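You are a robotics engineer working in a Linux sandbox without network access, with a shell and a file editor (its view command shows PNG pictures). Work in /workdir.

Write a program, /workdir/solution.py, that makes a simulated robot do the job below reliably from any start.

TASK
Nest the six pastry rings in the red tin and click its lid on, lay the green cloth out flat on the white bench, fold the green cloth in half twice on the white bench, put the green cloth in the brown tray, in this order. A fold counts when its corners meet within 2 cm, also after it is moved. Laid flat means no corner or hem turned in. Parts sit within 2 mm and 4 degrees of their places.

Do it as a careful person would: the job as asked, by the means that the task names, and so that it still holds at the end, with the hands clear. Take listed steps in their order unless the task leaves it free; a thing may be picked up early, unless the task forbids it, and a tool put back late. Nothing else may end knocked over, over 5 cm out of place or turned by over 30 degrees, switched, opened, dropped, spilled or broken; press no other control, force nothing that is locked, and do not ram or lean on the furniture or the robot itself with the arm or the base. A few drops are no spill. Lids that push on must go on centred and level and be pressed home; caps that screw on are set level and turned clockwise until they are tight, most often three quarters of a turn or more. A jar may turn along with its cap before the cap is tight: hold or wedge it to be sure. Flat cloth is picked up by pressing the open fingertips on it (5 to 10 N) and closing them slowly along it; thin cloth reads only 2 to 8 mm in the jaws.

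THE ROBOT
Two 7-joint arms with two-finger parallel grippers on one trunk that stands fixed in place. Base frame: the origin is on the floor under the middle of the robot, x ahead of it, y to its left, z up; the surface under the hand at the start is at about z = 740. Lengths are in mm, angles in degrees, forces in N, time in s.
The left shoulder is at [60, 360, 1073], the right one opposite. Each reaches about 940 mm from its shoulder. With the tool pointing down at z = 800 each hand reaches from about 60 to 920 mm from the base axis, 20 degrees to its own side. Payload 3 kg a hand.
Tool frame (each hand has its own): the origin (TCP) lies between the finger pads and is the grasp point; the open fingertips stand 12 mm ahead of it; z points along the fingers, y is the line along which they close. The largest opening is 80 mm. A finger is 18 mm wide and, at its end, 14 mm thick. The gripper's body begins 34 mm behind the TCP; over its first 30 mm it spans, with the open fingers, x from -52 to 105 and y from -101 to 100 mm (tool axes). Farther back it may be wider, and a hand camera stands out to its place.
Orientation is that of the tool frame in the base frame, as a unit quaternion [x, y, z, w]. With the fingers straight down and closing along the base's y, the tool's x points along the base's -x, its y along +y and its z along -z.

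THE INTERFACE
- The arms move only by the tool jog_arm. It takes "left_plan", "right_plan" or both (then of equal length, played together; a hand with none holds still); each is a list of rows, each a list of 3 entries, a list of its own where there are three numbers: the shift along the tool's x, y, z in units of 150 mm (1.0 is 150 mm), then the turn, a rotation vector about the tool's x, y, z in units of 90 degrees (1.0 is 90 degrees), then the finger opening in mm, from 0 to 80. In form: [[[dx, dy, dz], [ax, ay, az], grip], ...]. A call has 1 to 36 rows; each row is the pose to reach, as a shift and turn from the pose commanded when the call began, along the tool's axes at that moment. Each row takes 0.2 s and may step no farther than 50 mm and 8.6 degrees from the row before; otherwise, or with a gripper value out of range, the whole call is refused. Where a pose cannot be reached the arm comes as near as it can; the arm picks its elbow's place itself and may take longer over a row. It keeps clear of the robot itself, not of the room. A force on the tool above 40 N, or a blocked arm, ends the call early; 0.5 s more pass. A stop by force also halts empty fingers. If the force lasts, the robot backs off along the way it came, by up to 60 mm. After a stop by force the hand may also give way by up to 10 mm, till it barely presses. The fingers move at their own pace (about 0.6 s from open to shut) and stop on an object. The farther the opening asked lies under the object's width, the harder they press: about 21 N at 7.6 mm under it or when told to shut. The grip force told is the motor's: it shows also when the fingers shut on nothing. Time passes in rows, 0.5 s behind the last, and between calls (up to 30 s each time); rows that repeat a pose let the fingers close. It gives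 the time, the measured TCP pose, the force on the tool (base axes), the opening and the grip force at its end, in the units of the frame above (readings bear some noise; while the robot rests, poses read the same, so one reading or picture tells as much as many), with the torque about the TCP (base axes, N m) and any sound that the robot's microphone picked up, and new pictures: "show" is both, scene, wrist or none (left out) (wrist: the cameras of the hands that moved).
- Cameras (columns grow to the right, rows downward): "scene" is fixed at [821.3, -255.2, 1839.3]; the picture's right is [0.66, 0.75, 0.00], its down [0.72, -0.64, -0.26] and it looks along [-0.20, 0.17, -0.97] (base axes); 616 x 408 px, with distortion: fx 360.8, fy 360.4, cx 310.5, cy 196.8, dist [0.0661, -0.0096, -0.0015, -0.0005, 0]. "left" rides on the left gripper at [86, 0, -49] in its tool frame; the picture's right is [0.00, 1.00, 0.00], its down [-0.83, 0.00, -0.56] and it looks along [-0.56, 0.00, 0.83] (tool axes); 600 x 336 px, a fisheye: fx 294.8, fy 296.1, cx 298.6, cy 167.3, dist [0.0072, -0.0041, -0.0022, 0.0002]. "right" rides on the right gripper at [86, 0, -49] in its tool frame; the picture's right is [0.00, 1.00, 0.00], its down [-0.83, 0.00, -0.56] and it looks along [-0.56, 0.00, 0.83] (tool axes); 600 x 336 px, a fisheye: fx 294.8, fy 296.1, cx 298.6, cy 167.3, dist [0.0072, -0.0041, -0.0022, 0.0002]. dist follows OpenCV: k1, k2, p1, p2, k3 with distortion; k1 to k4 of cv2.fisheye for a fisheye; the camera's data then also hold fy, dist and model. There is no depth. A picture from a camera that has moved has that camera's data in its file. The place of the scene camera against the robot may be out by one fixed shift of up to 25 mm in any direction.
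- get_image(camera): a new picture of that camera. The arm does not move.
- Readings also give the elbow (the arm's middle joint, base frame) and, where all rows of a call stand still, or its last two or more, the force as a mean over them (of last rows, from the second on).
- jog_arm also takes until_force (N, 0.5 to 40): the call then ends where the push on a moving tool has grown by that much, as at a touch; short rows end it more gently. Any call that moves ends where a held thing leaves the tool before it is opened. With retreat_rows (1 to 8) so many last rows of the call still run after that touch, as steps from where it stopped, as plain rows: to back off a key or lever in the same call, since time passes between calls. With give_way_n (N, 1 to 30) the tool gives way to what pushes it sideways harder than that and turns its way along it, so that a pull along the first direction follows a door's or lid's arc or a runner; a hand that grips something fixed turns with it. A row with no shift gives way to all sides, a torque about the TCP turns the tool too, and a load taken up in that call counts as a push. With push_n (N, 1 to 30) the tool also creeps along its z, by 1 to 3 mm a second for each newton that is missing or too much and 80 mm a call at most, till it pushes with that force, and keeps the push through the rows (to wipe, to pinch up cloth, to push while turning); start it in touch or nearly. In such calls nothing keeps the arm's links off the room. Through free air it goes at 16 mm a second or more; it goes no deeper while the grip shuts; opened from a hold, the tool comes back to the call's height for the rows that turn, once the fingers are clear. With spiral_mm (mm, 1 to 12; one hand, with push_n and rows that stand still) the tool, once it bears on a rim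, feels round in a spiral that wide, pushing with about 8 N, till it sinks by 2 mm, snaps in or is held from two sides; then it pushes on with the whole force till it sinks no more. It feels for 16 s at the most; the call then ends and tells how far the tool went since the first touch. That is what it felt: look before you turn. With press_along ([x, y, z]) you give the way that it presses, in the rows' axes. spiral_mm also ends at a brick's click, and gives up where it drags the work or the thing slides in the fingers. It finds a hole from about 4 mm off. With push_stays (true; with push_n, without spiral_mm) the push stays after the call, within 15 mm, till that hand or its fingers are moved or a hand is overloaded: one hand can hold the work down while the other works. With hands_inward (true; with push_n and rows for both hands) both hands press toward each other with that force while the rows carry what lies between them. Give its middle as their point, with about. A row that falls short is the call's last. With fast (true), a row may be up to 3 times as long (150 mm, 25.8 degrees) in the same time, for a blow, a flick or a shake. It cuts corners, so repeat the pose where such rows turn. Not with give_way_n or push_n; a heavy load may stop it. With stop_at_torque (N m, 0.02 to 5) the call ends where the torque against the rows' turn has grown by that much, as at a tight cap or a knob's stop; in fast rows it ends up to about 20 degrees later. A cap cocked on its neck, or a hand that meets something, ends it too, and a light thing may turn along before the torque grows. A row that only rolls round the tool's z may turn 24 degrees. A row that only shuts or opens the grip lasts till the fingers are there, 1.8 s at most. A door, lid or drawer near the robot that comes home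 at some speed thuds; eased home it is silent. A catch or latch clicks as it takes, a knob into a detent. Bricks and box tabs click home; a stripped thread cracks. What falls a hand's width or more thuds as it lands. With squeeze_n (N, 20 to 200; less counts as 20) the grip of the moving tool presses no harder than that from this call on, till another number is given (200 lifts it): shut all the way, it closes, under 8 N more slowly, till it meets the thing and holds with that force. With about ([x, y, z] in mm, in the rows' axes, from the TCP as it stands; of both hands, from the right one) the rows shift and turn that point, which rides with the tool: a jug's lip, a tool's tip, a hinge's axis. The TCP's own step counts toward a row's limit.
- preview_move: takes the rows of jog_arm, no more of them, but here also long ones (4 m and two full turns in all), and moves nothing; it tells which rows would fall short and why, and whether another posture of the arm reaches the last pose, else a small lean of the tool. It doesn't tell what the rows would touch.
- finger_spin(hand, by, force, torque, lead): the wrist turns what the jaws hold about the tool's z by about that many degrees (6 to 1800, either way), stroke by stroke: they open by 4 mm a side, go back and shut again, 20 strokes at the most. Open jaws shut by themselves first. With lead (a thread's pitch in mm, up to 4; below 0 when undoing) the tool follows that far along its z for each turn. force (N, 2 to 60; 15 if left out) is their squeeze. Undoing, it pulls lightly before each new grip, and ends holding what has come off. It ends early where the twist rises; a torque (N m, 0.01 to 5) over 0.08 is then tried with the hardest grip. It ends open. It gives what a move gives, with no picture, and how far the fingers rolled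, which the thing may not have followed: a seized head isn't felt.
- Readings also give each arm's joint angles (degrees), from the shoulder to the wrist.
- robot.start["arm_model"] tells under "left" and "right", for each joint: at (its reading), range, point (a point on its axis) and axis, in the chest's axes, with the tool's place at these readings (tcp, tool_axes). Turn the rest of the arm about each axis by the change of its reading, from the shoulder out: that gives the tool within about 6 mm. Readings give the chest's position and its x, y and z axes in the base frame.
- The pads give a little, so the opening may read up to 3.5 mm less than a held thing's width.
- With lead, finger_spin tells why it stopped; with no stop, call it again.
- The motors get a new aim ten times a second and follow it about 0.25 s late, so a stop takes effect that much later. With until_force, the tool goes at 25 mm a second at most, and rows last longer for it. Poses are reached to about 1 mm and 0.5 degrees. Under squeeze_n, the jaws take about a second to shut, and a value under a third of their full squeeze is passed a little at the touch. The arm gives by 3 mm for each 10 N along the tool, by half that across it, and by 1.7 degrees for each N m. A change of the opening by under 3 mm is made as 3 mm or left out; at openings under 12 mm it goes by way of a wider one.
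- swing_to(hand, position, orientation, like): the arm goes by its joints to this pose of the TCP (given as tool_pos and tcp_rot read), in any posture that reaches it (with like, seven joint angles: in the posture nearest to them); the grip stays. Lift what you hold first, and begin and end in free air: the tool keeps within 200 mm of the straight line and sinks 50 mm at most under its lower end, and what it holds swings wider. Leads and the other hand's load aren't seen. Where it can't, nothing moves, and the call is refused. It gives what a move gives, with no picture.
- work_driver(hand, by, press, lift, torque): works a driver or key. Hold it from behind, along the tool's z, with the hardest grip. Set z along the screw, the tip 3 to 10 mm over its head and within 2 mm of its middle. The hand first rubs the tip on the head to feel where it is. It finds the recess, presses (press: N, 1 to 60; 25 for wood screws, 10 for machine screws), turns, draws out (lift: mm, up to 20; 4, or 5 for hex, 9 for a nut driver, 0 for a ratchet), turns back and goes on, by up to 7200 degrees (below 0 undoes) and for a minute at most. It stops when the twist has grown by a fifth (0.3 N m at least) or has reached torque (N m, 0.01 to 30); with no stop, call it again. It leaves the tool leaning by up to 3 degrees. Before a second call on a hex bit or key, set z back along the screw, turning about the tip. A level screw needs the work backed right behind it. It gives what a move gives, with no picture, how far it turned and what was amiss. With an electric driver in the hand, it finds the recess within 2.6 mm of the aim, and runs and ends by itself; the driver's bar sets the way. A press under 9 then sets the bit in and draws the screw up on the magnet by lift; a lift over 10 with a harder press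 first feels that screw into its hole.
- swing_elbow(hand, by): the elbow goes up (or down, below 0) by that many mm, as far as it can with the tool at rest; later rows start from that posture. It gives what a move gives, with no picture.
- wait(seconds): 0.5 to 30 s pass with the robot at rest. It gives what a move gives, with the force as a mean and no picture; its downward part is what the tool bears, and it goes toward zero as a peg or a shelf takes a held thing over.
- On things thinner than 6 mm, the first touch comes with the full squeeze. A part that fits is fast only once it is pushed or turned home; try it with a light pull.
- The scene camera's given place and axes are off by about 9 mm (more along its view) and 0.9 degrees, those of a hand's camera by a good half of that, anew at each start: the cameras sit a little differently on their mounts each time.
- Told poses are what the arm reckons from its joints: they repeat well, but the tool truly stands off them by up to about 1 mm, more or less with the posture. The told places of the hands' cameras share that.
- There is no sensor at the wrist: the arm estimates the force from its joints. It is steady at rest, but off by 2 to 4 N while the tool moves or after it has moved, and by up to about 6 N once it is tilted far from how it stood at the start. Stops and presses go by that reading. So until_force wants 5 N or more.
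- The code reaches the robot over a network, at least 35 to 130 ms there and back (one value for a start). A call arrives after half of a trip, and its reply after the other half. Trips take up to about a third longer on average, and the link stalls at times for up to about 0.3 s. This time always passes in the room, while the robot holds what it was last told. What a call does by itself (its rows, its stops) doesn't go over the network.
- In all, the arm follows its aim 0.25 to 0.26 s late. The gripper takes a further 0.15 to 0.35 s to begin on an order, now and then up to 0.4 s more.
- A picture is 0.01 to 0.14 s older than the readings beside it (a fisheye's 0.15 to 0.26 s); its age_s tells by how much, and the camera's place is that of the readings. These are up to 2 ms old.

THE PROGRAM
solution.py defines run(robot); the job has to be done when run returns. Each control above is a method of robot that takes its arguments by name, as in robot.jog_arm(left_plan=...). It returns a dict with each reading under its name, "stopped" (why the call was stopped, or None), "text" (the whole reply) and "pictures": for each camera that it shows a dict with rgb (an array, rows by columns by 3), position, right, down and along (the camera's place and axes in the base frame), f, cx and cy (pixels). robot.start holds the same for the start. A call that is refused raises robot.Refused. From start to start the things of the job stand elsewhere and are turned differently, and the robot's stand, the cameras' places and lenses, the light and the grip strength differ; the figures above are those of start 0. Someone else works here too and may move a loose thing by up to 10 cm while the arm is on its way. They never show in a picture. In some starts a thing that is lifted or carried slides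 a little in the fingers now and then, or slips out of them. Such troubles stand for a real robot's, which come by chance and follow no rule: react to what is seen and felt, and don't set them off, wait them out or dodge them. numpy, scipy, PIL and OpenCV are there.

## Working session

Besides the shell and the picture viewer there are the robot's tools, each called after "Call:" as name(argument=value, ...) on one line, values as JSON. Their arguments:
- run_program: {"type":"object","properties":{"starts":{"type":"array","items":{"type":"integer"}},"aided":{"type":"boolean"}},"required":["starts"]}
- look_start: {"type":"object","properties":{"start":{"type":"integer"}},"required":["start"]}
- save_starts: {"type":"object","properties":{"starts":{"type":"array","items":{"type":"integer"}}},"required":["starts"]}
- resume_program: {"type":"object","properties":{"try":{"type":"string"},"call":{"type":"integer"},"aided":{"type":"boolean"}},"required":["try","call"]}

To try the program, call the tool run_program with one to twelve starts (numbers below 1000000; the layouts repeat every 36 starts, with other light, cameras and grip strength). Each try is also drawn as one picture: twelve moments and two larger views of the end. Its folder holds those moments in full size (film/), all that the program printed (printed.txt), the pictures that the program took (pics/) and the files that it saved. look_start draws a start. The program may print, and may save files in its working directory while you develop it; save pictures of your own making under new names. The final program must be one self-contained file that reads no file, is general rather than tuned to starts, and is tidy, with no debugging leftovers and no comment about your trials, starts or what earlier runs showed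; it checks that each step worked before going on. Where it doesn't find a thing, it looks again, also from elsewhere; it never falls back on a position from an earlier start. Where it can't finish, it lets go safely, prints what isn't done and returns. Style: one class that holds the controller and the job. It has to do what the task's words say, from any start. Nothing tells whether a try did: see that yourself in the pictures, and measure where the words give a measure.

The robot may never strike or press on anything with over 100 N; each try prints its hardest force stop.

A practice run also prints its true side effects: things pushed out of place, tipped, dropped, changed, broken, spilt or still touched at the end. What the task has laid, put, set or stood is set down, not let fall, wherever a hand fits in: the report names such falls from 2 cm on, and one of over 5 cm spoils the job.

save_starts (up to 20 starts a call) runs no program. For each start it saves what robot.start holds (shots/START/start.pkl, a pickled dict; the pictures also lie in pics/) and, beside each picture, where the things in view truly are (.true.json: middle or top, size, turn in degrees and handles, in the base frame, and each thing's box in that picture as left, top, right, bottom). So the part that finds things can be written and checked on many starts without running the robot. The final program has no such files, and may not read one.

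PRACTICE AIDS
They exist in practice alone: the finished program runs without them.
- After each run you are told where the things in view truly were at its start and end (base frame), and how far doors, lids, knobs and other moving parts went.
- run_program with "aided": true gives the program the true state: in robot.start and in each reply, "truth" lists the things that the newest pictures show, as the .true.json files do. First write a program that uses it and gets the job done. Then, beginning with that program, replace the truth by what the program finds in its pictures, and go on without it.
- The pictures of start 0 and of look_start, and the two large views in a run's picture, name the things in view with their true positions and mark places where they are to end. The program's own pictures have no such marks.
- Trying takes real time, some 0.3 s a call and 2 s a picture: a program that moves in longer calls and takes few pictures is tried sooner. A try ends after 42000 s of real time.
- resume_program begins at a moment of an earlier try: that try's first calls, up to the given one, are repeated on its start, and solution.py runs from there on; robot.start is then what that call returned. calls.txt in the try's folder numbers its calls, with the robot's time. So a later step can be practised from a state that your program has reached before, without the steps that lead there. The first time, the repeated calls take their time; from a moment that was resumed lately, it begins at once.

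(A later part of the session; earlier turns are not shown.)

```bash
cd /workdir && cat src/60_cloth.py
```

```text
    # ------------------------------------------------------------ seeing the cloth

    def cloth_outline(self, shots, z=BENCH_Z + 2):
        """The cloth's outline in some pictures, and for each of its points whether their view cuts it off there."""
        mask, seen = colour_map(shots, "cloth", z)
        mask[:, int(to_cells([0, self.left_edge - 15])[0]):] = 0
        points = border(mask)
        if points is None:
            return None, None
        clear = cv2.erode(seen.astype(np.uint8), disc(9)).astype(np.float32)
        return points, sample(clear, to_cells(points)) < 0.5

    def see_cloth(self, height=450.0, z=BENCH_Z + 2):
        """The whole outline of the cloth as it lies, with the hands off it."""
        spots = [self.cloth] + [self.work + [dx, dy] for dy in (0, -350, 300) for dx in (-100, 150)]
        for xy in spots:
            shots = []
            for _ in range(4):
                hand = RIGHT if xy[1] < 130 else LEFT
                self.park(OTHER[hand])
                self.grip[hand] = 80.0
                shots.append(self.look_from(hand, self.view_pose(hand, xy, height)))
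                points, cut = self.cloth_outline(shots, z)
                if points is None:
                    break
                self.cloth = points.mean(axis=0)
                if not cut.any() or len(shots) == 4:
                    return points
                xy = (self.cloth + nearest(points[cut], points[cut].mean(axis=0))) / 2
        raise Failed("the cloth is not found")

    def is_free(self, xy):
        """Whether fingers can press here: on the bench, clear of the tin and of the tray's rim."""
        return (10 < xy[0] - self.near_edge < DEEPEST + 20 and abs(depth_in(self.tray.corners, xy)) > 28
                and np.linalg.norm(xy - self.places["tin"][:2]) > 90)

    # ------------------------------------------------------------ handling the cloth

    def pinch_pose(self, hand, xy, yaw, best_tilt=0.0):
        """A pose within reach that has both fingertips on the bench, either side of a line along the yaw."""
        middle = self.bearing(hand, xy) - SIDE[hand] * 45
        yaw = middle + wrap(yaw - middle)
        return max((pose_at(xy, PRESS_Z, yaw, tilt) for tilt in (best_tilt, 0, 8, -8, 16, -15, 24)),
                   key=lambda pose: min(self.slack(hand, pose), self.slack(hand, raised(pose, 840)), 10))

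    def corner_pose(self, hand, corner, depth=CORNER_DEPTH):
        return self.pinch_pose(hand, corner.tip + depth * corner.inward, heading(corner.inward))

    def can_pinch(self, hand, corner):
        pose = self.corner_pose(hand, corner)
        return self.is_free(pose[:2]) and self.slack(hand, pose) > 3

    def pair_poses(self, pair):
        poses = {}
        for hand, toe in ((LEFT, pair.left_toe), (RIGHT, pair.right_toe)):
            xy = np.array(pair[:2]) + SIDE[hand] * pair.span / 2 * direction(pair.line)
            pose = pose_at(xy, pair.z, pair.line - 90 - SIDE[hand] * toe, splay(pair.span))
            poses[hand] = turned(pose, direction(pair.line), pair.pitch)
        return poses

    def lean_pair(self, poses):
        """These poses within reach; the right hand leans away from a left one that leans toward it."""
        left = self.lean(LEFT, poses[LEFT])
        toward = np.degrees(np.arcsin(tool_axes(left)[:2, 2] @ unit((poses[LEFT] - poses[RIGHT])[:2])))
        return {LEFT: left, RIGHT: self.lean(RIGHT, poses[RIGHT], toward if toward > 12 and left[2] > 1000 else 0)}

    def as_held(self, like):
        """A pair like this one, but placed where the hands are."""
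        left, right = self.pose(LEFT)[:3], self.pose(RIGHT)[:3]
        return Pair(*(left + right) / 2, 90 + wrap(heading(left - right) - 90), np.linalg.norm((left - right)[:2]), *like[5:])

    def rub(self, openings, pins=None, rock=0.0):
        """Presses the fingertips on the cloth and takes them slowly along it to these openings.

        Given a level direction for each hand, the finger on that side stays where it is and pins
        the cloth, and the hand rocks on it by an angle, which raises the other finger.
        """
        def plan(hand):
            here, now, way = self.pose(hand), min(self.gap(hand), 80), pins[hand] if pins else np.zeros(2)
            side = np.sign(way @ tool_axes(here)[:2, 1])

            def pin(pose, gap):
                return pose[:3] + tool_axes(pose) @ [0, side * (max(gap, 0 if openings[hand] else 4) + FINGER) / 2, TIP]

            shares = np.r_[0, 0, 0, np.linspace(0, 1, count), 1, 1]
            gaps = now + shares * (openings[hand] - now)
            poses = [turned(here, across(way), rock * share) for share in shares]
            poses = [shifted(pose, pin(here, now) - pin(pose, gap)) for pose, gap in zip(poses, np.r_[now, gaps])]
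            gaps[:4] = self.grip[hand]
            return [row[:2] + [float(gap)] for row, gap in zip(self.rows(hand, poses), gaps)]

        count = 2 + int(max(abs(self.gap(hand) - openings[hand]) for hand in openings) / (4 if pins else 9))
        for push in ({"push_n": 10.0 if pins else 7.5}, {}, {}):    # fingers that jam go on without the push
            self.jog({hand: plan(hand) for hand in openings}, **push)
            if not self.state["stopped"]:
                break
            self.grip.update({hand: min(self.gap(hand), 80) for hand in openings})
            rock = 0.0
        self.grip.update(openings)

    def touch_down(self, poses):
        """From above these poses, sets the open fingertips on the cloth."""
        def descend(height, **options):
            return self.move({hand: [raised(pose, PRESS_Z + height)] for hand, pose in poses.items()}, **options)

        if not descend(34, speed=150, dwell=2):
            raise Failed("the hands did not get to the cloth")
        if descend(12, until_force=8):
            descend(-4, speed=10, until_force=5)

    def pinch(self, poses, pins=None):
        self.touch_down(poses)
        bare = [hand for hand in poses if self.pose(hand)[2] < PRESS_Z + 0.9]
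        if bare and len(poses) == 1:        # both fingers stand beside the cloth, and would jam on the bench
            self.go(bare[0], raised(self.pose(bare[0]), PRESS_Z + 1.5), dwell=1)
            self.fingers(bare, *np.linspace(self.grip[bare[0]], 0, 7), 0, 0)
        else:
            self.rub(dict.fromkeys(poses, 0.0), pins)
        missed = [hand for hand in poses if not LEAST_GAP < self.gap(hand) < 25]
        if missed:
            self.move({hand: [shifted(self.pose(hand), 6 * UP)] for hand in missed}, speed=40)
            self.fingers(missed, 20, 40, 40)
            self.lift_hands(missed)
            raise Failed("a pinch missed the cloth")

    def pinch_corner(self, hand, corner, grips=CORNER_GRIPS, clear=840.0):
        """Pinches a corner, if need be farther in and wider; gives how far from its tip."""
        for depth, opening in grips:
            pose = self.corner_pose(hand, corner, depth)
            self.grip[hand] = opening
            self.travel(hand, raised(pose, clear), z=clear)
            with suppress(Failed):
                self.pinch({hand: pose})
                return depth
        raise Failed("a pinch missed the cloth")

    def hover(self, poses, points, opening):
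        """Takes both hands above these poses, checks that the cloth still has this outline, and gives their pictures."""
        for hand in sorted(HANDS, key=lambda hand: SIDE[hand] * self.pose(hand)[1]):
            self.grip[hand] = opening
            self.travel(hand, self.lean(hand, raised(shifted(poses[hand], [0, SIDE[hand] * 50]), 880)))
        self.move({hand: [raised(pose, 840)] for hand, pose in poses.items()}, dwell=2)
        shots = {hand: self.shoot(hand) for hand in HANDS}
        if any(has_moved(shot, points) for shot in shots.values()):
            raise Failed("the cloth has been moved")
        return shots

    def lift_hands(self, hands, by=70.0):
        self.move({hand: [self.lean(hand, shifted(self.pose(hand), by * UP))] for hand in hands}, speed=120)

    def holding(self):
        """The hands that hold cloth."""
        return [hand for hand in HANDS if self.grip[hand] < 5 and self.gap(hand) > LEAST_GAP]

    def check_hold(self, hands, arrived=True):
        if set(hands) - set(self.holding()):
            raise Failed("the cloth slipped")
        if not arrived:
            raise Failed("the hands were held up")

    def move_pair(self, *pairs, **options):
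        """Takes both hands through some pairs of poses; tells whether they got there."""
        stations = [self.as_held(pairs[0])]
        for pair in pairs:
            count = 1 + int(abs(pair.line - stations[-1].line) / 12)
            stations += [Pair(*row) for row in np.linspace(stations[-1], pair, count + 1)[1:]]
        poses = [self.lean_pair(self.pair_poses(station)) for station in stations[1:]]
        return self.move({hand: [pose[hand] for pose in poses] for hand in HANDS}, **options)

    def carry_cloth(self, *pairs, stops=False, **options):
        self.check_hold(HANDS, self.move_pair(*pairs, **options) or stops)

    def stretch(self, pair):
        """Goes to a pair's place and takes the hands apart, to its span or until the cloth is taut; gives the span."""
        self.carry_cloth(pair._replace(span=min(self.as_held(pair).span, pair.span - 20) - 15), dwell=2)
        self.carry_cloth(pair, speed=14, until_force=5, stops=True)
        return self.as_held(pair).span - (15 if self.state["stopped"] else 0)

    def lay(self, end, way, hang):
        """Lays down what hangs this far from both hands, which go forward (1) or back (-1) to the end."""
        def before(distance, height):
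            return ahead(end, -way * distance, BENCH_Z + height)

        self.carry_cloth(before(hang + RUN_UP, hang + 45), speed=180, dwell=4, stops=True)
        self.carry_cloth(before(hang + RUN_UP - 30, hang + RUN_UP / 4 - 13), before(hang - 55, hang - 42),
                         before(30, 45), before(0, TIP + 10), speed=120, dwell=1)
        self.cloth = np.array(before(hang / 2, 0)[:2])

    def iron(self, poses, way, pitch=1.5):
        """Unrolls a flap: at each pose one finger pins the cloth while the other, a little raised, strokes this way."""
        poses = {hand: turned(pose, across(way), -pitch) for hand, pose in poses.items()}
        self.grip.update(dict.fromkeys(poses, 0.0))
        self.move({hand: [raised(pose, PRESS_Z + 48)] for hand, pose in poses.items()}, speed=150, dwell=2)
        self.touch_down(poses)
        self.rub(dict.fromkeys(poses, 80.0), dict.fromkeys(poses, -way))
        self.lift_hands(poses, 40)

    def smooth_corners(self):
        """Lets go of two corners and strokes them outward."""
        poses = {hand: self.pinch_pose(hand, self.pose(hand)[:2], self.pose(hand)[3]) for hand in HANDS}
        poses = {hand: shifted(pose, (1 + abs(pose[4]) / 10) * UP) for hand, pose in poses.items()}
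        self.move({hand: [shifted(pose, 6 * UP), pose] for hand, pose in poses.items()}, speed=20)
        self.fingers(HANDS, 16, 32, 48, 48)
        self.move({hand: [shifted(pose, -14 * direction(pose[3]))] for hand, pose in poses.items()}, speed=30)
        self.lift_hands(HANDS)

    def put_down(self):
        """Lowers whatever cloth the hands hold onto the work place, and frees them."""
        hands = self.holding()
        if any(self.pose(hand)[2] > 830 for hand in hands):
            if len(hands) == 1:
                self.fingers([OTHER[hands[0]]], 40)
                self.park(OTHER[hands[0]])
            poses = {hand: self.pose(hand) for hand in hands}
            shift = self.work - np.mean([pose[:2] for pose in poses.values()], axis=0)
            top = max(900, *(pose[2] for pose in poses.values()))
            self.move({hand: [self.lean(hand, pose_at(pose[:2] + by, z, pose[3]))
                              for by, z in ((0, top), (shift, top), (shift, 790))] for hand, pose in poses.items()})
            self.cloth = self.work
        self.fingers(HANDS, 20, 40, 40)
        low = [hand for hand in HANDS if self.pose(hand)[2] < SAFE_Z]
        if low:
            self.lift_hands(low, 90)

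    # ------------------------------------------------------------ spreading the cloth

    def trail(self, hand, length):
        """Hangs the cloth from a hand and lays its lower end out on the bench; gives where that should be."""
        side, middle = SIDE[hand], np.array([min(self.work[0], 580), np.clip(self.work[1] + 40, -35, 35)])

        def at(offset, height):
            return self.lean(hand, pose_at(middle + [0, side * offset], BENCH_Z + height, -side * 80))

        here = self.pose(hand)
        self.check_hold([hand], self.go(hand, self.lean(hand, raised(here, max(here[2], 860))),
                                        at(-150, length + 20), dwell=4))
        self.check_hold([hand], self.go(hand, at(20, length - 130), at(0.93 * length - 150, 0.31 * length)))
        return middle - [0, side * 70]

    def take_tail(self, hand):
        """The other hand trails the cloth; this one pinches its free end, which is a corner."""
        length, away = DIAGONAL, np.array([0.0, SIDE[hand]])
        for _ in range(3):
            self.park(hand)
            expected = self.trail(OTHER[hand], length)
            self.grip[hand] = 80.0
            points = self.cloth_outline([self.look_from(hand, self.view_pose(hand, expected, 330))])[0]
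            short = 300 if points is None else expected @ away - (points @ away).max()
            if short < 150:
                break
            length -= 0.7 * short
        else:
            raise Failed("the end of the cloth is not found")
        tip = points[np.argmax(points @ away)]
        ends = [corner for corner in find_corners(points) if (tip - corner.tip) @ away < 25
                and corner.inward @ away < -0.3] or [SimpleNamespace(tip=tip, inward=-away, flaw=0)]
        self.pinch_corner(hand, min(ends, key=lambda corner: corner.flaw - corner.tip @ away / 2))

    def take_anywhere(self, points, attempt):
        """Pinches the cloth at what looks most like a corner, on later attempts elsewhere."""
        middle = points.mean(axis=0)
        spots = sorted(find_corners(points), key=lambda corner: 4 * corner.flaw - np.linalg.norm(corner.tip - middle))[:3]
        spots += [SimpleNamespace(tip=xy - [CORNER_DEPTH, 0], inward=direction(0))
                  for xy in (middle, *(points[::40] + middle) / 2) if depth_in(points, xy) > 20]
        options = [(hand, spot) for spot in spots for hand in [RIGHT if spot.tip[1] < 40 else LEFT]
                   if self.can_pinch(hand, spot)]
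        if not options:
            raise Failed("the cloth is out of reach")
        hand, spot = options[attempt % len(options)]
        self.park(OTHER[hand])
        self.pinch_corner(hand, spot, clear=860)

    def hand_over(self, hand):
        """Both hands hold the cloth; the other one lets go, close by this one."""
        other, here = OTHER[hand], self.pose(hand)
        beside = pose_at(here[:2] - [0, SIDE[hand] * 300], here[2] + 90, self.pose(other)[3])
        self.go(other, self.lean(other, beside))
        self.fingers([other], 20, 40, 40)
        self.lift_hands([other])

    def lay_by_diagonal(self, at_corner):
        """From the hold of one hand, finds two opposite corners and lays the cloth down folded between them."""
        end = Pair(min(self.work[0] - 150, self.near_edge + DEEPEST - 400), self.work[1] + 40, 0.0, 90.0, DIAGONAL - 37)
        for turn in range(int(at_corner), 5):
            hand = OTHER[self.holding()[0]]
            self.take_tail(hand)
            if turn:
                span = self.stretch(ahead(end, 190, BENCH_Z + 380))
                if span > LENGTH - 10 * turn:
                    self.lay(end._replace(span=span), -1, 305)
                    return self.smooth_corners()
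            self.hand_over(hand)
            self.check_hold([hand])
        raise Failed("the cloth is tangled")

    def landing(self, edge, over):
        """How the cloth is laid by a long edge: where the hands end, which way they go, and how much hangs from them."""
        toe, way, hang = 90 + 45 * edge.way, -edge.way if over else edge.way, BREADTH - 42
        x = self.work[0] + way * (BREADTH / 2 - (55 if over else 36))
        x = min(x, self.near_edge + DEEPEST - (hang + RUN_UP if way < 0 else 30))
        y = max(self.work[1], min(75, self.places["tin"][1] - LENGTH / 2 - 145))
        line = np.interp(self.work[0] - self.near_edge, (190, 220), (91, 88))
        return Pair(x, y, 0.0, line, LENGTH - 58, toe, toe), way, hang

    def can_take(self, edge):
        """Whether both hands can pinch an edge, and then lay the cloth by it."""
        end, way, hang = self.landing(edge, False)
        first = self.pair_poses(ahead(end, -way * (hang + RUN_UP - 30), BENCH_Z + hang))
        return abs(wrap(edge.line - end.line, 180)) < 58 and all(
            self.can_pinch(hand, edge.corners[hand]) and self.slack(hand, self.lean(hand, first[hand])) > 0
            for hand in HANDS)

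    def upper_edge(self, points):
        """Of a cloth folded along its diagonal, the long edge whose hem is seen to run on over the other layer."""
        edges = crossing_edges(points)
        if not edges:
            return None
        spot = edges[0].notch + 30 * np.mean([edge.onward for edge in edges], axis=0)
        hand = RIGHT if spot[1] < 60 else LEFT
        self.park(OTHER[hand])
        shots = [self.look_from(hand, self.view_pose(hand, spot, 170, yaw)) for yaw in (0, -SIDE[hand] * 165)]
        seams = [sum(seam_contrast(shot, edge.notch + 10 * edge.onward, edge.onward) for shot in shots)
                 for edge in edges]
        edge = edges[np.argmax(seams)]
        return edge if (len(edges) > 1 or seams[0] > 0.06) and self.can_take(edge) else None

    def choose_edge(self, points, lays):
        """The long edge to take next, or None, and whether to turn the cloth over by it.

        Corners straighten while they hang free, so the edges are taken by turns.  A corner that
        lands turned in and stays so lies under the cloth, and can be opened once that is turned
        over.  A hem that was turned in at both holds stays so, and calls for a fresh start.
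        """
        share = area(points) / (LENGTH * BREADTH)
        if share < 0.64:
            return (self.upper_edge(points) if share > 0.38 and len(lays) < 2 else None), False
        if len(lays) > 6 or sum(lay.span < LENGTH - 72 for lay in lays[-2:]) == 2:
            return None, False
        edges = [edge for edge in long_edges(points) if self.can_take(edge)]
        if not lays:
            return min(edges, default=None, key=lambda edge: edge.flaw), False
        over = not lays[-1].over and any(lays[-1].way * (corner.tip - points.mean(axis=0))[0] < 0
                                         for corner in turned_corners(points, 11))
        return max(edges, default=None, key=lambda edge: (edge.way == lays[-1].way) == over), over

    def lay_by_edge(self, edge, points, over):
        """Hangs the cloth from the corners of an edge and lays it out, the same side up or turned over."""
        self.hover({hand: self.corner_pose(hand, edge.corners[hand]) for hand in HANDS}, points, CORNER_OPENING)
        for hand in sorted(HANDS, key=lambda hand: edge.corners[hand].flaw):
            self.pinch_corner(hand, edge.corners[hand])
        self.lift_hands(HANDS, 90)
        end, way, hang = self.landing(edge, over)
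        middle = ahead(end, -way * (hang / 2 + 50), BENCH_Z + hang + 80)
        self.carry_cloth(self.as_held(middle)._replace(x=self.work[0], y=self.work[1], z=BENCH_Z + 280, line=edge.line))
        span = self.stretch(middle)
        self.lay(end._replace(span=span), way, hang)
        if over:
            self.fingers(HANDS, 15, 30, 40, 40)
            self.lift_hands(HANDS)
        else:
            self.smooth_corners()
        return SimpleNamespace(way=way, over=over, span=span)

    def open_corner(self, corner):
        """Irons a corner outward, which opens it if it lies turned in on top."""
        hand = RIGHT if corner.tip[1] < self.cloth[1] else LEFT
        self.park(OTHER[hand])
        for inside in (2 * corner.size + 30, max(2 * corner.size - 12, 42))[int(corner.size < 12):]:
            xy = corner.tip - inside * corner.way
            pose = max((self.pinch_pose(hand, xy, heading(corner.way) + turn) for turn in (90, -90)), key=lambda pose: (
                min(self.slack(hand, shifted(pose, 40 * corner.way)), 10), -abs(pose[3] - self.pose(hand)[3])))
            if self.slack(hand, shifted(pose, 40 * corner.way)) > 0 and self.is_free(xy + 40 * corner.way):
                self.travel(hand, raised(pose, PRESS_Z + 48), z=PRESS_Z + 48)
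                self.iron({hand: pose}, corner.way)

    def spread(self, afresh):
        """Works on the cloth, if afresh in any case, until it lies flat along the bench; gives its outline."""
        lays, ironed, mishaps = [], False, 0
        while self.state["clock"] < PATIENCE:
            try:
                at_corner = len(self.holding()) == 1
                if not at_corner:
                    points = self.see_cloth()
                    if turned_corners(points, 6) and not ironed:
                        ironed = True
                        for corner in turned_corners(points, 6):
                            self.open_corner(corner)
                        continue
                    if (lays or not afresh) and lies_flat(points) and self.can_fold(points):
                        return points
                    edge, over = self.choose_edge(points, lays) if mishaps % 4 < 3 else (None, False)
                    if edge is not None:
                        lays, ironed = lays + [self.lay_by_edge(edge, points, over)], False
                        continue
                    self.take_anywhere(points, mishaps)
                lays, ironed = [], False
                self.lay_by_diagonal(at_corner)
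                mishaps = 0
            except Failed:
                mishaps += 1
                if len(self.holding()) != 1 or mishaps % 3 == 0:
                    self.put_down()
        raise Failed("the cloth does not come to lie flat")
```

```bash
cd /workdir && cat src/20_cloth_vision.py && cat src/30_control.py
```

```text
# ---------------------------------------------------------------- the cloth in pictures

def colour_map(shots, colour, z=BENCH_Z + 2):
    """The map cells that have a colour, and those that are seen at all."""
    seen = sum(map_of(shot, shot.visible, z) for shot in shots)
    coloured = sum(map_of(shot, colour_mask(shot, colour) * shot.visible, z) for shot in shots)
    mask = (coloured > np.maximum(0.5 * seen, 0.3)).astype(np.uint8)
    mask = cv2.morphologyEx(cv2.morphologyEx(mask, cv2.MORPH_OPEN, disc(3)), cv2.MORPH_CLOSE, disc(3))
    return mask, seen > 0.5


def border(mask, least=4000.0):
    """The outline, anticlockwise in even steps, of a map's largest patch; None if that is small."""
    contours = cv2.findContours(mask, cv2.RETR_EXTERNAL, cv2.CHAIN_APPROX_NONE)[0]
    contour = max(contours, key=cv2.contourArea, default=None)
    if contour is None or cv2.contourArea(contour) * CELL ** 2 < least:
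        return None
    points = to_bench(contour[:, 0])
    points = gaussian_filter1d(points, 1.2, axis=0, mode="wrap")
    if area(points) < 0:
        points = points[::-1]
    closed = np.vstack([points, points[:1]])
    run = np.r_[0, np.cumsum(np.linalg.norm(np.diff(closed, axis=0), axis=1))]
    steps = np.arange(0, run[-1] - 1, CELL)
    points = np.c_[np.interp(steps, run, closed[:, 0]), np.interp(steps, run, closed[:, 1])]
    tangents = unit(np.roll(points, -2, axis=0) - np.roll(points, 2, axis=0))
    return points + 0.45 * CELL * tangents[:, ::-1] * [1, -1]


def cross(a, b):
    return a[..., 0] * b[..., 1] - a[..., 1] * b[..., 0]


def area(points):
    return cross(points, np.roll(points, -1, axis=0)).sum() / 2


def fit_line(points):
    """A point on the line through these points, and its direction from the first to the last."""
    middle = points.mean(axis=0)
    along = np.linalg.svd(points - middle)[2][0]
    return middle, along * np.sign((points[-1] - points[0]) @ along)


def meet(first, second):
    """Where two lines cross."""
    return first[0] + first[1] * cross(second[0] - first[0], second[1]) / cross(first[1], second[1])


def find_corners(points):
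    """The jutting corners of an outline."""
    ahead, behind = (unit(np.roll(points, -step, axis=0) - points) for step in (14, -14))
    angles = np.degrees(np.arctan2(cross(ahead, behind), (ahead * behind).sum(axis=1))) % 360
    corners = []
    for index in np.flatnonzero((angles < 135) & (angles == minimum_filter1d(angles, 29, mode="wrap"))):
        sides = [np.take(points, index + way * np.arange(3, 22), axis=0, mode="wrap") for way in (1, -1)]
        lines = [fit_line(side) for side in sides]
        angle = np.degrees(np.arccos(np.clip(lines[0][1] @ lines[1][1], -1, 1)))
        peak = meet(*lines) if 25 < angle < 150 else points[index]
        blunt = float(np.linalg.norm(peak - points[index]))
        rough = max(np.abs(cross(side - line[0], line[1])).max() for side, line in zip(sides, lines))
        corners.append(SimpleNamespace(
            tip=peak if blunt < 5 else points[index], angle=angle, blunt=blunt,
            inward=unit(ahead[index] + behind[index]), flaw=blunt + rough + abs(angle - 90) / 4))
    return corners


def nearest(points, places):
    """The points of an outline that are nearest to some places."""
    return points[np.linalg.norm(points - np.asarray(places)[..., None, :], axis=-1).argmin(axis=-1)]


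def depth_in(points, xy):
    """How far a place lies inside an outline; below 0, outside."""
    return cv2.pointPolygonTest(points.astype(np.float32), (float(xy[0]), float(xy[1])), True)


def fit_rectangle(points, snap=24.0):
    """The four straight sides that fit an outline; its corners go anticlockwise, a long side first.

    Where the outline has a sharp corner close by, that is taken.
    """
    box = cv2.boxPoints(cv2.minAreaRect(points.astype(np.float32))).astype(float)
    box = box if area(box) > 0 else box[::-1]
    box = np.roll(box, -int(np.linalg.norm(box[1] - box[0]) < np.linalg.norm(box[2] - box[1])), axis=0)
    lines = [fit_line(nearest(points, np.linspace(a, b, 40)[3:-3])) for a, b in zip(box, np.roll(box, -1, axis=0))]
    corners = box
    if all(cross(lines[i - 1][1], lines[i][1]) > 0.8 for i in range(4)):
        corners = np.array([meet(lines[i - 1], lines[i]) for i in range(4)])
    sharp = [corner for corner in find_corners(points) if abs(corner.angle - 90) < 20 and corner.blunt < 7]
    matches = [[corner.tip for corner in sharp if np.linalg.norm(corner.tip - xy) < snap] for xy in corners]
    corners = np.array([tips[0] if tips else xy for tips, xy in zip(matches, corners)])
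    sides = np.roll(corners, -1, axis=0) - corners
    return SimpleNamespace(
        corners=corners, middle=corners.mean(axis=0), axis=wrap(heading(sides[0] - sides[2]), 180),
        lengths=np.linalg.norm(sides[::2], axis=1), breadths=np.linalg.norm(sides[1::2], axis=1),
        rough=max(abs(depth_in(corners, xy)) for xy in points[::3]),
        blunt=np.linalg.norm(nearest(points, corners) - corners, axis=1).max())


def measures(rectangle, length, breadth, margin):
    """Whether an outline is a rectangle whose sides are this long, within a margin."""
    errors = np.r_[rectangle.lengths - length, rectangle.breadths - breadth]
    return max(*np.abs(errors), rectangle.rough, rectangle.blunt) < margin


def lies_flat(points):
    """Whether an outline is that of the whole cloth, with no corner or hem turned in."""
    rectangle = fit_rectangle(points)
    return area(points) > 0.945 * LENGTH * BREADTH and measures(rectangle, LENGTH, BREADTH, 21) and rectangle.blunt < 11


def lies_folded(points, folds):
    """Whether an outline is that of the cloth folded in half once or twice."""
    length, breadth = (BREADTH + 5, LENGTH / 2 - 12) if folds == 1 else (LENGTH / 2 - 9, BREADTH / 2 - 4)
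    return measures(fit_rectangle(points, snap=0), length, breadth, 21)


def ahead(pair, distance, z):
    """A pair shifted forward, square to its line, and set at a height."""
    x, y = np.array(pair[:2]) + distance * direction(pair.line - 90)
    return pair._replace(x=x, y=y, z=z)


def splay(span):
    """The tilt that keeps the wrists apart when the hands are this close."""
    return float(np.clip((span - 260) / 5, -12, 0))


def inward(line, hand, toe=45.0):
    """The way into the cloth from the corner that a hand holds, if the cloth lies ahead of this line."""
    return direction(line - 90 - SIDE[hand] * toe)


def side_corners(points, line, side):
    """The corners of a rectangle's rear (1) or front (-1) side, which runs along about this line."""
    corners = fit_rectangle(points).corners
    return {hand: corners[np.argmin(corners @ inward(line, hand, 90 - 45 * side))] for hand in HANDS}


def far_right_corner(points):
    """The corner at which the twice folded cloth is closed, and the heading of its far side."""
    tips = side_corners(points, 90.0, -1)
    return tips[RIGHT], heading(tips[LEFT] - tips[RIGHT])


def closed_corner(line):
    """From the middle of the twice folded cloth, which lies along this line, to where it is held."""
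    return (BREADTH / 4 - SCOOP_PIN[0] + 5) * direction(line - 90) - (LENGTH / 4 - SCOOP_PIN[1]) * direction(line)


def corner_at(points, xy, way):
    """The corner of an outline near a place that leads about this way into it, or else its blunt end there."""
    corners = [corner for corner in find_corners(points)
               if corner.angle < 112 and corner.inward @ way > 0.6 and np.linalg.norm(corner.tip - xy) < 45]
    if corners:
        return min(corners, key=lambda corner: np.linalg.norm(corner.tip - xy))
    depth = next((depth for depth in range(-20, 200, 2) if depth_in(points, xy + depth * way) > 0), 200)
    return SimpleNamespace(tip=xy + (depth - 6) * way, inward=way, flaw=15 + abs(depth) / 2)


def edge_between(points, corners):
    """An edge of the cloth with a corner for each hand; its way is -1 if the cloth lies ahead of its line, else 1."""
    left, right = sorted(corners, key=lambda corner: -corner.tip[1])
    return SimpleNamespace(
        corners={LEFT: left, RIGHT: right}, flaw=left.flaw + right.flaw,
        length=np.linalg.norm(left.tip - right.tip), line=heading(left.tip - right.tip),
        way=np.sign(cross(left.tip - right.tip, points.mean(axis=0) - right.tip)))


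def long_edges(points):
    """The long edges of a cloth that lies nearly open."""
    box = fit_rectangle(points, snap=0).corners
    ways = unit(unit(np.roll(box, 1, axis=0) - box) + unit(np.roll(box, -1, axis=0) - box))
    corners = [corner_at(points, xy, way) for xy, way in zip(box, ways)]
    return [edge_between(points, corners[:2]), edge_between(points, corners[2:])]


def turned_corners(points, least):
    """Of a cloth that lies open otherwise, the corners of which at least this much is turned in or up."""
    rectangle = fit_rectangle(points)
    if area(points) < 0.86 * LENGTH * BREADTH or rectangle.lengths.min() < LENGTH - 45:
        return []
    return [SimpleNamespace(tip=tip, way=unit(tip - fold), size=np.linalg.norm(tip - fold))
            for tip, fold in zip(rectangle.corners, nearest(points, rectangle.corners))
            if np.linalg.norm(tip - fold) > least and depth_in(points, tip) < 0]


def crossing_edges(points):
    """The long edges of a cloth that lies folded along its diagonal.

    Each runs from one of two peaks, past the notch between them, to the farther end of the fold.
    """
    hull = cv2.convexHull(points.astype(np.float32))[:, 0].astype(float)
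    ends = np.array(max(combinations(hull, 2), key=lambda pair: np.linalg.norm(pair[1] - pair[0])))
    along = unit(ends[1] - ends[0])
    runs, heights = (points - ends.mean(axis=0)) @ along, np.abs(cross(along, points - ends[0]))
    depths = np.array([depth_in(hull, xy) for xy in points]) * (heights > 110) * (np.abs(runs) < 110)
    notch, edges = np.argmax(depths), []
    for end, side in ((ends[0], 1), (ends[1], -1)):
        tall = heights * (side * (runs - runs[notch]) >= 0 if depths[notch] > 8 else 1)
        peak = points[tall > tall.max() - 4].mean(axis=0)
        inner = points[np.linalg.norm(points - end, axis=1) < 60].mean(axis=0)
        edge = edge_between(points, [corner_at(points, peak, unit(unit(ends - peak).sum(axis=0))),
                                     corner_at(points, end, unit(inner - end))])
        edge.notch, edge.onward = points[notch], unit(unit(end - points[notch]) + unit(points[notch] - peak))
        if tall.max() > 150 and edge.length > 380:
            edges.append(edge)
    return edges


def seam_contrast(shot, start, along):
    """How dark a line a picture shows on the cloth, from near a place on in about this direction."""
    steps, offsets = np.arange(0, 90, 2.0), np.arange(-22, 22.1, 1.0)
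    contrasts = []
    for angle in np.arange(-12, 12.1, 1.5) + heading(along):
        xy = start + steps[:, None, None] * direction(angle) + offsets[:, None] * across(direction(angle))
        pixels = project(shot, np.dstack([xy, np.full(xy.shape[:2], BENCH_Z + 4)]))
        light = np.log(sample(shot.grey, pixels) + 1)
        cloth = sample(colour_mask(shot, "cloth") * shot.visible, pixels) > 0.9
        darkness = (light[:, :-8] + light[:, 8:]) / 2 - light[:, 4:-4]
        contrasts.append((darkness * cloth[:, :-8] * cloth[:, 8:]).mean(axis=0).max())
    return max(contrasts)


def around(xy, radius):
    """The map cells near a place."""
    return cv2.circle(np.zeros(MAP_SHAPE, np.uint8), tuple(int(v) for v in to_cells(xy)), int(radius / CELL), 1, -1)


def has_moved(shot, points):
    """Whether a picture shows cloth well outside an earlier outline."""
    mask = colour_map([shot], "cloth")[0] & colour_map([shot], "cloth", BENCH_Z + 24)[0]
    outside = cv2.fillPoly(around(shot.pose, 260), [to_cells(points).astype(np.int32)], 0)
    return cv2.morphologyEx(mask & outside, cv2.MORPH_OPEN, disc(7)).sum() * CELL ** 2 > 1200


def slid(tips, points, seen, onward):
    """How far tips at the onward end of an outline have slid, given the part of the outline that is seen now."""
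    front, pivot = np.percentile(seen @ onward, 92), np.mean(tips, axis=0)
    seen = seen[seen @ onward > front - 200][::3]

    def turn(xy, angle):
        return pivot + (xy - pivot) @ np.array([direction(angle), direction(angle + 90)])

    def errors(motion):
        return np.array([depth_in(points, xy) for xy in turn(seen - motion[:2], -motion[2])])

    def slopes(motion):
        return np.transpose([errors(motion + step) - errors(motion - step) for step in np.eye(3) / 4]) * 2

    fit = least_squares(errors, np.r_[(front - np.percentile(points @ onward, 90)) * onward, 0.0], slopes,
                        loss="soft_l1", f_scale=3, max_nfev=25)
    if np.median(np.abs(fit.fun)) > 5:
        raise Failed("the cloth does not lie as it should")
    return turn(tips, fit.x[2]) + fit.x[:2] - tips


# ---------------------------------------------------------------- corners of the cloth from close by

def corner_near(shot, xy, way, reach, z=BENCH_Z + 5, extent=64.0):
    """The corner near a place that leads about this way into the cloth, as a picture shows it on the level z.

    It comes with a fine grid of places to this extent along its hems, and with the cloth and the light on that grid.
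    """
    points = border(colour_map([shot], "cloth", z)[0] & around(xy, reach + 90), 1500)
    tips = [corner.tip for corner in ([] if points is None else find_corners(points))
            if corner.inward @ way > 0.85 and np.linalg.norm(corner.tip - xy) < reach]
    steps, hems = np.arange(-44, extent, 0.5), [direction(heading(way) + turn) for turn in (-45, 45)]
    places = nearest(np.array(tips or [xy]), xy) + steps[:, None, None] * hems[0] + steps[:, None] * hems[1]
    pixels = project(shot, np.dstack([places, np.full(places.shape[:2], z)]))
    cloth = (sample(colour_mask(shot, "cloth") * shot.visible, pixels) > 0.5).astype(np.uint8)
    cloth = cv2.morphologyEx(cloth, cv2.MORPH_OPEN, disc(3))
    if not tips or not cloth.any():
        raise Failed("a corner of the cloth is not where it should be")
    return SimpleNamespace(eye=shot.eye, z=z, way=way, tip=apex(places[cloth > 0], way),
                           places=places, cloth=cloth, light=np.log(sample(shot.grey, pixels) + 2))


def apex(points, way):
    """The tip of a wedge, a little blunter than a corner and open this way, that just holds some points."""
    normals = np.array([direction(heading(way) + turn) for turn in (-32, 32)]).T
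    return (points @ normals).min(axis=-2) @ np.linalg.inv(normals)


def as_seen(corner, tips):
    """Where points in space appear on the level on which a corner is seen."""
    return corner.eye[:2] + (tips - corner.eye)[..., :2] * (corner.z - corner.eye[2]) / (tips - corner.eye)[..., 2:]


def drift(corner, tips):
    """How far a stack of tips has slid along the bench, to judge by a corner's outline."""
    return np.r_[corner.tip - apex(as_seen(corner, tips), corner.way), 0.0]


def hem_strength(light, cloth):
    """How clearly a hem runs on down the rows from each cell of a corner's grid; above 1, one does."""
    inner = cv2.erode(cloth, disc(7)).astype(np.float32)
    detail = (light - blurred(light * inner, 4) / (blurred(inner, 4) + 1e-6)) * inner
    slopes = np.gradient(blurred(detail, 1), axis=1), np.gradient(blurred(cloth.astype(np.float32), 2), axis=1)
    seam = rim = 0
    for lean in np.tan(np.radians(np.arange(-25, 26, 5))):
        halves = np.zeros((2, 61, 61), np.float32)
        for half, run in zip(halves, (np.arange(1, 15), np.arange(15, 30))):
            half[30 + run, 30 + np.round(run * lean).astype(int)] = 1 / len(run)
        shades, edges = ([cv2.filter2D(slope, -1, half) for half in halves] for slope in slopes)
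        seam = np.maximum(seam, np.maximum(np.minimum(*shades), -np.maximum(*shades)))
        rim = np.maximum(rim, np.minimum(*edges))
    strength = np.maximum(seam / (4 * np.median(seam[cloth > 0]) + 0.004), rim / 0.11)
    return cv2.dilate(strength.astype(np.float32), disc(7))


def visible_tips(corner):
    """The places at a corner from which two hems run on."""
    excess = np.minimum(hem_strength(corner.light, corner.cloth), hem_strength(corner.light.T, corner.cloth.T).T) - 1
    count, labels = cv2.connectedComponents((excess > 0).astype(np.uint8))
    return np.array([np.average(corner.places[labels == i], axis=0, weights=excess[labels == i])
                     for i in range(1, count)] or [corner.tip])


def likely_stacks(corners, expected):
    """Stacks of tips, lowest first, that agree with several views of a corner and, where hidden, with what is expected.

    The stack as a whole, its upper half and each tip may be off, and the tips may stand up.
    """
    random, count, layers = np.random.default_rng(0), 150000, np.arange(len(expected))[:, None]

    def scatter(*shape):
        return random.standard_t(4, (count, *shape))

    upper, top = layers >= len(layers) // 2, layers == len(layers) - 1
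    stacks = np.dstack([expected[:, :2] + 2.5 * scatter(1, 2) + 6 * upper * scatter(1, 2) + 2 * scatter(len(layers), 2),
                        BENCH_Z + np.cumsum(1 + (1.5 + 5 * top) * np.abs(scatter(len(layers), 1)), axis=1)])
    weights = np.ones(count)
    for corner in corners:
        seen = as_seen(corner, stacks)
        misses = np.linalg.norm(seen[:, :, None] - visible_tips(corner), axis=-1)
        errors = np.c_[(apex(seen, corner.way) - corner.tip) / 2.5, misses.min(axis=1) / 4, misses[:, -1].min(axis=1) / 4]
        weights /= (1 + errors ** 2).prod(axis=1)
    return stacks[random.choice(count, 400, p=weights / weights.sum())]


def stacked(base, taken, onward, aside, creeps):
    """The stack of tips that results when one is turned over this way and set on another, or a little aside."""
    upper = (taken - taken.mean(axis=0))[::-1, :2]
    upper += base.mean(axis=0)[:2] + aside - 2 * np.outer(upper @ onward, onward)
    return np.c_[np.vstack([base[:, :2], upper]) + np.outer(creeps, onward), np.full(len(creeps), BENCH_Z + 5)]


def breadth_of(stacks):
    """How far apart the farthest two tips of each stack are."""
    return np.linalg.norm(stacks[..., None, :] - stacks[..., None, :, :], axis=-1).max(axis=(-1, -2))


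# ---------------------------------------------------------------- the bench and the tray in pictures

def bench_edge(shots, start, outward):
    """Where the bench ends, going from a place on it in a direction."""
    steps = np.arange(0, 560, CELL)
    xy = start + steps[:, None, None] * outward + np.arange(-150, 151, 10)[:, None] * across(outward)
    strength = np.zeros(len(steps) - 6)
    for shot in shots:
        pixels = project(shot, np.dstack([xy, np.full(xy.shape[:2], BENCH_Z)]))
        grey, chroma, seen = (sample(image, pixels) for image in (shot.grey, shot.chroma, shot.visible))
        change = (np.abs(grey[6:] - grey[:-6]) + np.abs(chroma[6:] - chroma[:-6])) / (grey[:-6] + 10)
        strength = np.maximum(strength, np.median(change * (seen[6:] * seen[:-6] > 0.9), axis=1))
    return start + steps[np.argmax(strength > min(0.7 * strength.max(), 0.3))] * outward


def detect_tray(shot):
    """The rectangle of the tray's rim, or None."""
    mask = colour_map([shot], "brown", TRAY_RIM_Z)[0]
    _, labels, stats, _ = cv2.connectedComponentsWithStats(cv2.morphologyEx(mask, cv2.MORPH_CLOSE, disc(7)))
    for index in 1 + np.argsort(-stats[1:, cv2.CC_STAT_AREA])[:4]:
        points = border((labels == index).astype(np.uint8))
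        if points is not None:
            rectangle = fit_rectangle(points, snap=0)
            if np.abs([rectangle.lengths - TRAY[0], rectangle.breadths - TRAY[1]]).max() < 22:
                rectangle.axis = 45 + wrap(rectangle.axis - 45, 180)
                return rectangle
    return None


class Job:
    """The robot's controller and the job."""

    def __init__(self, robot):
        self.robot = robot
        self.state = robot.start
        chest = np.array(self.state["chest position"])
        self.shoulder = {h: chest + self.state["arm_model"][h]["point"][0] for h in HANDS}
        self.grip = {hand: 80.0 for hand in HANDS}
        self.mount = {hand: np.zeros(7) for hand in HANDS}
        self.tint = {}
        self.places = {}
        self.nested = []
        self.pile = np.zeros((0, 2))
        self.load = {hand: None for hand in HANDS}
        self.hold = np.zeros(3)
        self.off_centre = {hand: 0.0 for hand in HANDS}
        self.tin_bias = 0.0
        self.snapped = False
        self.near_edge = self.left_edge = None
        self.work = self.cloth = self.tray = self.tray_home = self.tin_home = None

    # ------------------------------------------------------------ arms

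    def pose(self, hand):
        """The hand's pose, with its yaw unwound as far as the wrist is."""
        position = np.array(self.state[hand + "_tool_pos"], float)
        axes = Rotation.from_quat(self.state[hand + "_tcp_rot"]).as_matrix()
        yaw, tilt, roll = Rotation.from_matrix(axes @ DOWN).as_euler("ZYX", degrees=True)
        wound = self.bearing(hand, position) + SIDE[hand] * self.state[hand + "_joint angles"][6]
        return np.r_[position, wound + wrap(yaw - wound), tilt, roll]

    def gap(self, hand):
        return self.state[hand + "_finger_gap"]

    def bearing(self, hand, xy):
        return heading(xy[:2] - self.shoulder[hand][:2])

    def slack(self, hand, pose):
        """How far a pose lies within the arm's reach and the wrist's range; below 0, outside."""
        axis = tool_axes(pose)[:, 2]
        wrist = pose[:3] - 207 * axis - self.shoulder[hand]
        depth = wrist @ axis
        span = np.hypot(np.linalg.norm(wrist - depth * axis) - 88, depth)
        twist = SIDE[hand] * (pose[3] - self.bearing(hand, pose))
        return min(712 - span, span - 245, 2 * (twist + 192), 2 * (110 - twist))

    def path_slack(self, hand, poses):
        return min(self.slack(hand, a + (b - a) * t) for a, b in zip(poses, poses[1:])
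                   for t in np.linspace(0, 1, 9)[1:])

    def lean(self, hand, pose, least=0):
        """This pose, leaning no more than the arm's reach calls for."""
        pivot = across(direction(self.bearing(hand, pose)))
        poses = [turned(pose, pivot, -angle) for angle in (least, 0, 8, 16, 24, 32, 40, 50, 60, -10, -20)]
        return max((pose for pose in poses if pose is poses[1] or underside(pose) > BENCH_Z + 14),
                   key=lambda pose: min(self.slack(hand, pose), 18))

    def move(self, paths, speed=220.0, dwell=0, **options):
        """Takes hands through lists of poses together; tells whether they got there."""
        poses = {hand: [self.pose(hand)] for hand in paths}
        for goals in zip(*paths.values()):
            steps = [goal - poses[hand][-1] for hand, goal in zip(paths, goals)]
            count = int(np.ceil(max(max(np.linalg.norm(step[:3]) / min(0.2 * speed, 48),
                                        (np.linalg.norm(step[3:5]) + abs(step[5])) / 8, 1e-3)
                                    for step in steps)))
            for hand, step in zip(paths, steps):
                start = poses[hand][-1]
                poses[hand] += [start + step * (i + 1) / count for i in range(count)]
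        poses = {hand: rows[1:] + rows[-1:] * dwell for hand, rows in poses.items()}
        for first in range(0, max(len(next(iter(poses.values()))) - 1, 1), 35):
            chunk = {hand: rows[first:first + 36] for hand, rows in poses.items()}
            self.jog({hand: self.rows(hand, rows) for hand, rows in chunk.items()}, **options)
            if self.state["stopped"] or any(np.linalg.norm(self.pose(hand)[:3] - rows[-1][:3]) > 16
                                            for hand, rows in chunk.items()):
                return False
        return True

    def rows(self, hand, poses):
        here = self.pose(hand)
        axes = tool_axes(here)
        return [[((pose[:3] - here[:3]) @ axes / 150).tolist(),
                 (Rotation.from_matrix(axes.T @ tool_axes(pose)).as_rotvec(degrees=True) / 90).tolist(),
                 self.grip[hand]] for pose in poses]

    def jog(self, plans, **options):
        try:
            self.state = self.robot.jog_arm(**{h + "_plan": rows for h, rows in plans.items()}, **options)
        except self.robot.Refused as refusal:
            raise Failed(f"a move was refused: {refusal}") from refusal
        self.snapped |= any(line.startswith("heard") and ("snap" in line or "click" in line)
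                            for line in self.state["text"].splitlines())

    def go(self, hand, *poses, **options):
        return self.move({hand: poses}, **options)

    def settle(self, hand, pose):
        """Goes to a pose close by, as exactly as the arm can."""
        for _ in range(3):
            self.go(hand, pose, speed=120, dwell=1)
            if np.linalg.norm(self.pose(hand)[:2] - pose[:2]) < 0.4:
                break

    def fingers(self, hands, *openings, **options):
        """Takes the fingers through these openings while the hands stand still."""
        openings = [float(np.clip(opening, 0, 80)) for opening in openings]
        self.jog({hand: [[[0, 0, 0], [0, 0, 0], opening] for opening in openings] for hand in hands},
                 **options)
        self.grip.update({hand: openings[-1] for hand in hands})

    def route(self, hand, start, goal, z):
        """Poses that lead from start to goal at the height z or above, within reach."""
        ends = [raised(start, max(start[2], z)), raised(goal, max(goal[2], z))]
        routes = [ends]
        bearings = [self.bearing(hand, end) for end in ends]
        for radius in (560, 460, 660):
            easy = [np.r_[self.shoulder[hand][:2] + radius * direction(bearing), end[2:]]
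                    for bearing, end in zip(bearings, ends)]
            routes.append([ends[0], *easy, ends[1]])
        return max(routes, key=lambda poses: min(self.path_slack(hand, poses), 0)) + [goal]

    def travel(self, hand, goal, z=SAFE_Z, **options):
        """Takes a hand to a pose by way of the height z, anew if its shoulder winds up; tells whether it got there."""
        def go():
            poses = self.route(hand, self.pose(hand), goal, z)
            moving = [b for a, b in zip([self.pose(hand)] + poses, poses) if np.abs(b - a).max() > 1]
            return self.go(hand, *(moving or [goal]), **options)

        arrived = go()
        return go() if self.straighten(hand, 80) else arrived

    def retreat(self, hand):
        """Takes a hand to its resting place, round the other one; tells whether it got there."""
        here = self.pose(hand)
        if np.linalg.norm(here - REST[hand]) > 10:
            apart = SIDE[hand] * (here[1] - self.pose(OTHER[hand])[1])
            if apart < 200:
                clear = raised(here, max(here[2], SAFE_Z))
                self.go(hand, *(self.lean(hand, shifted(clear, [0, SIDE[hand] * by])) for by in (0, 260 - apart)))
            if not self.travel(hand, REST[hand]):
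                return False
            self.straighten(hand, 45)
        return True

    def park(self, hand):
        """Takes a hand out of the other's way."""
        if not self.retreat(hand) and self.grip[OTHER[hand]] > 5:
            self.retreat(OTHER[hand])
            self.retreat(hand)

    def straighten(self, hand, limit):
        """Brings the elbow of an empty arm that has turned by over this angle back on top; tells whether it did."""
        joints, here = self.state[hand + "_joint angles"], self.pose(hand)
        if max(abs(joints[2]), 0.75 * abs(joints[4])) < limit or self.load[hand] or hand in self.holding():
            return False
        if here[2] < 1020:
            self.go(hand, self.lean(hand, raised(here, 1020)))
        for pose in (self.pose(hand), REST[hand]):
            bearing = self.bearing(hand, pose)
            like = [-SIDE[hand] * bearing, 0, 0, 135, 0, 45, SIDE[hand] * (pose[3] - bearing)]
            with suppress(self.robot.Refused):
                self.state = self.robot.swing_to(
                    hand=hand, position=pose[:3].tolist(), like=[float(q) for q in like],
                    orientation=Rotation.from_matrix(tool_axes(pose)).as_quat().tolist())
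                return True
        return False

    # ------------------------------------------------------------ cameras

    def shoot(self, hand):
        picture = self.robot.get_image(camera=hand)["pictures"][hand]
        if hand not in self.tint:
            self.tint[hand] = bench_tint(picture["rgb"])
        return make_shot(picture, hand, self.pose(hand), self.gap(hand), self.tint[hand], self.mount[hand])

    def look_from(self, hand, pose, z=SAFE_Z):
        self.travel(hand, pose, z, dwell=3)
        return self.shoot(hand)

    def view_pose(self, hand, xy, height, yaw=0.0):
        """A pose within reach from which the camera, about this high, has xy in mid view."""
        for tilt in (30, 20, 10, 0, -10):
            pose = pose_at(xy, BENCH_Z, yaw, tilt)
            axes = tool_axes(pose)
            ray = axes @ unit([-0.5, 0.0, 0.866])
            pose[:3] += ray * height / ray[2] - axes @ CAMERA
            if self.slack(hand, pose) > 15:
                return pose
        middle = self.shoulder[hand][:2] + 520 * direction(self.bearing(hand, pose))
        if np.linalg.norm(middle - xy) < 30:
            return pose_at(middle, 1000, 0, 20)
        return self.view_pose(hand, xy + 30 * unit(middle - xy), height, yaw)
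```

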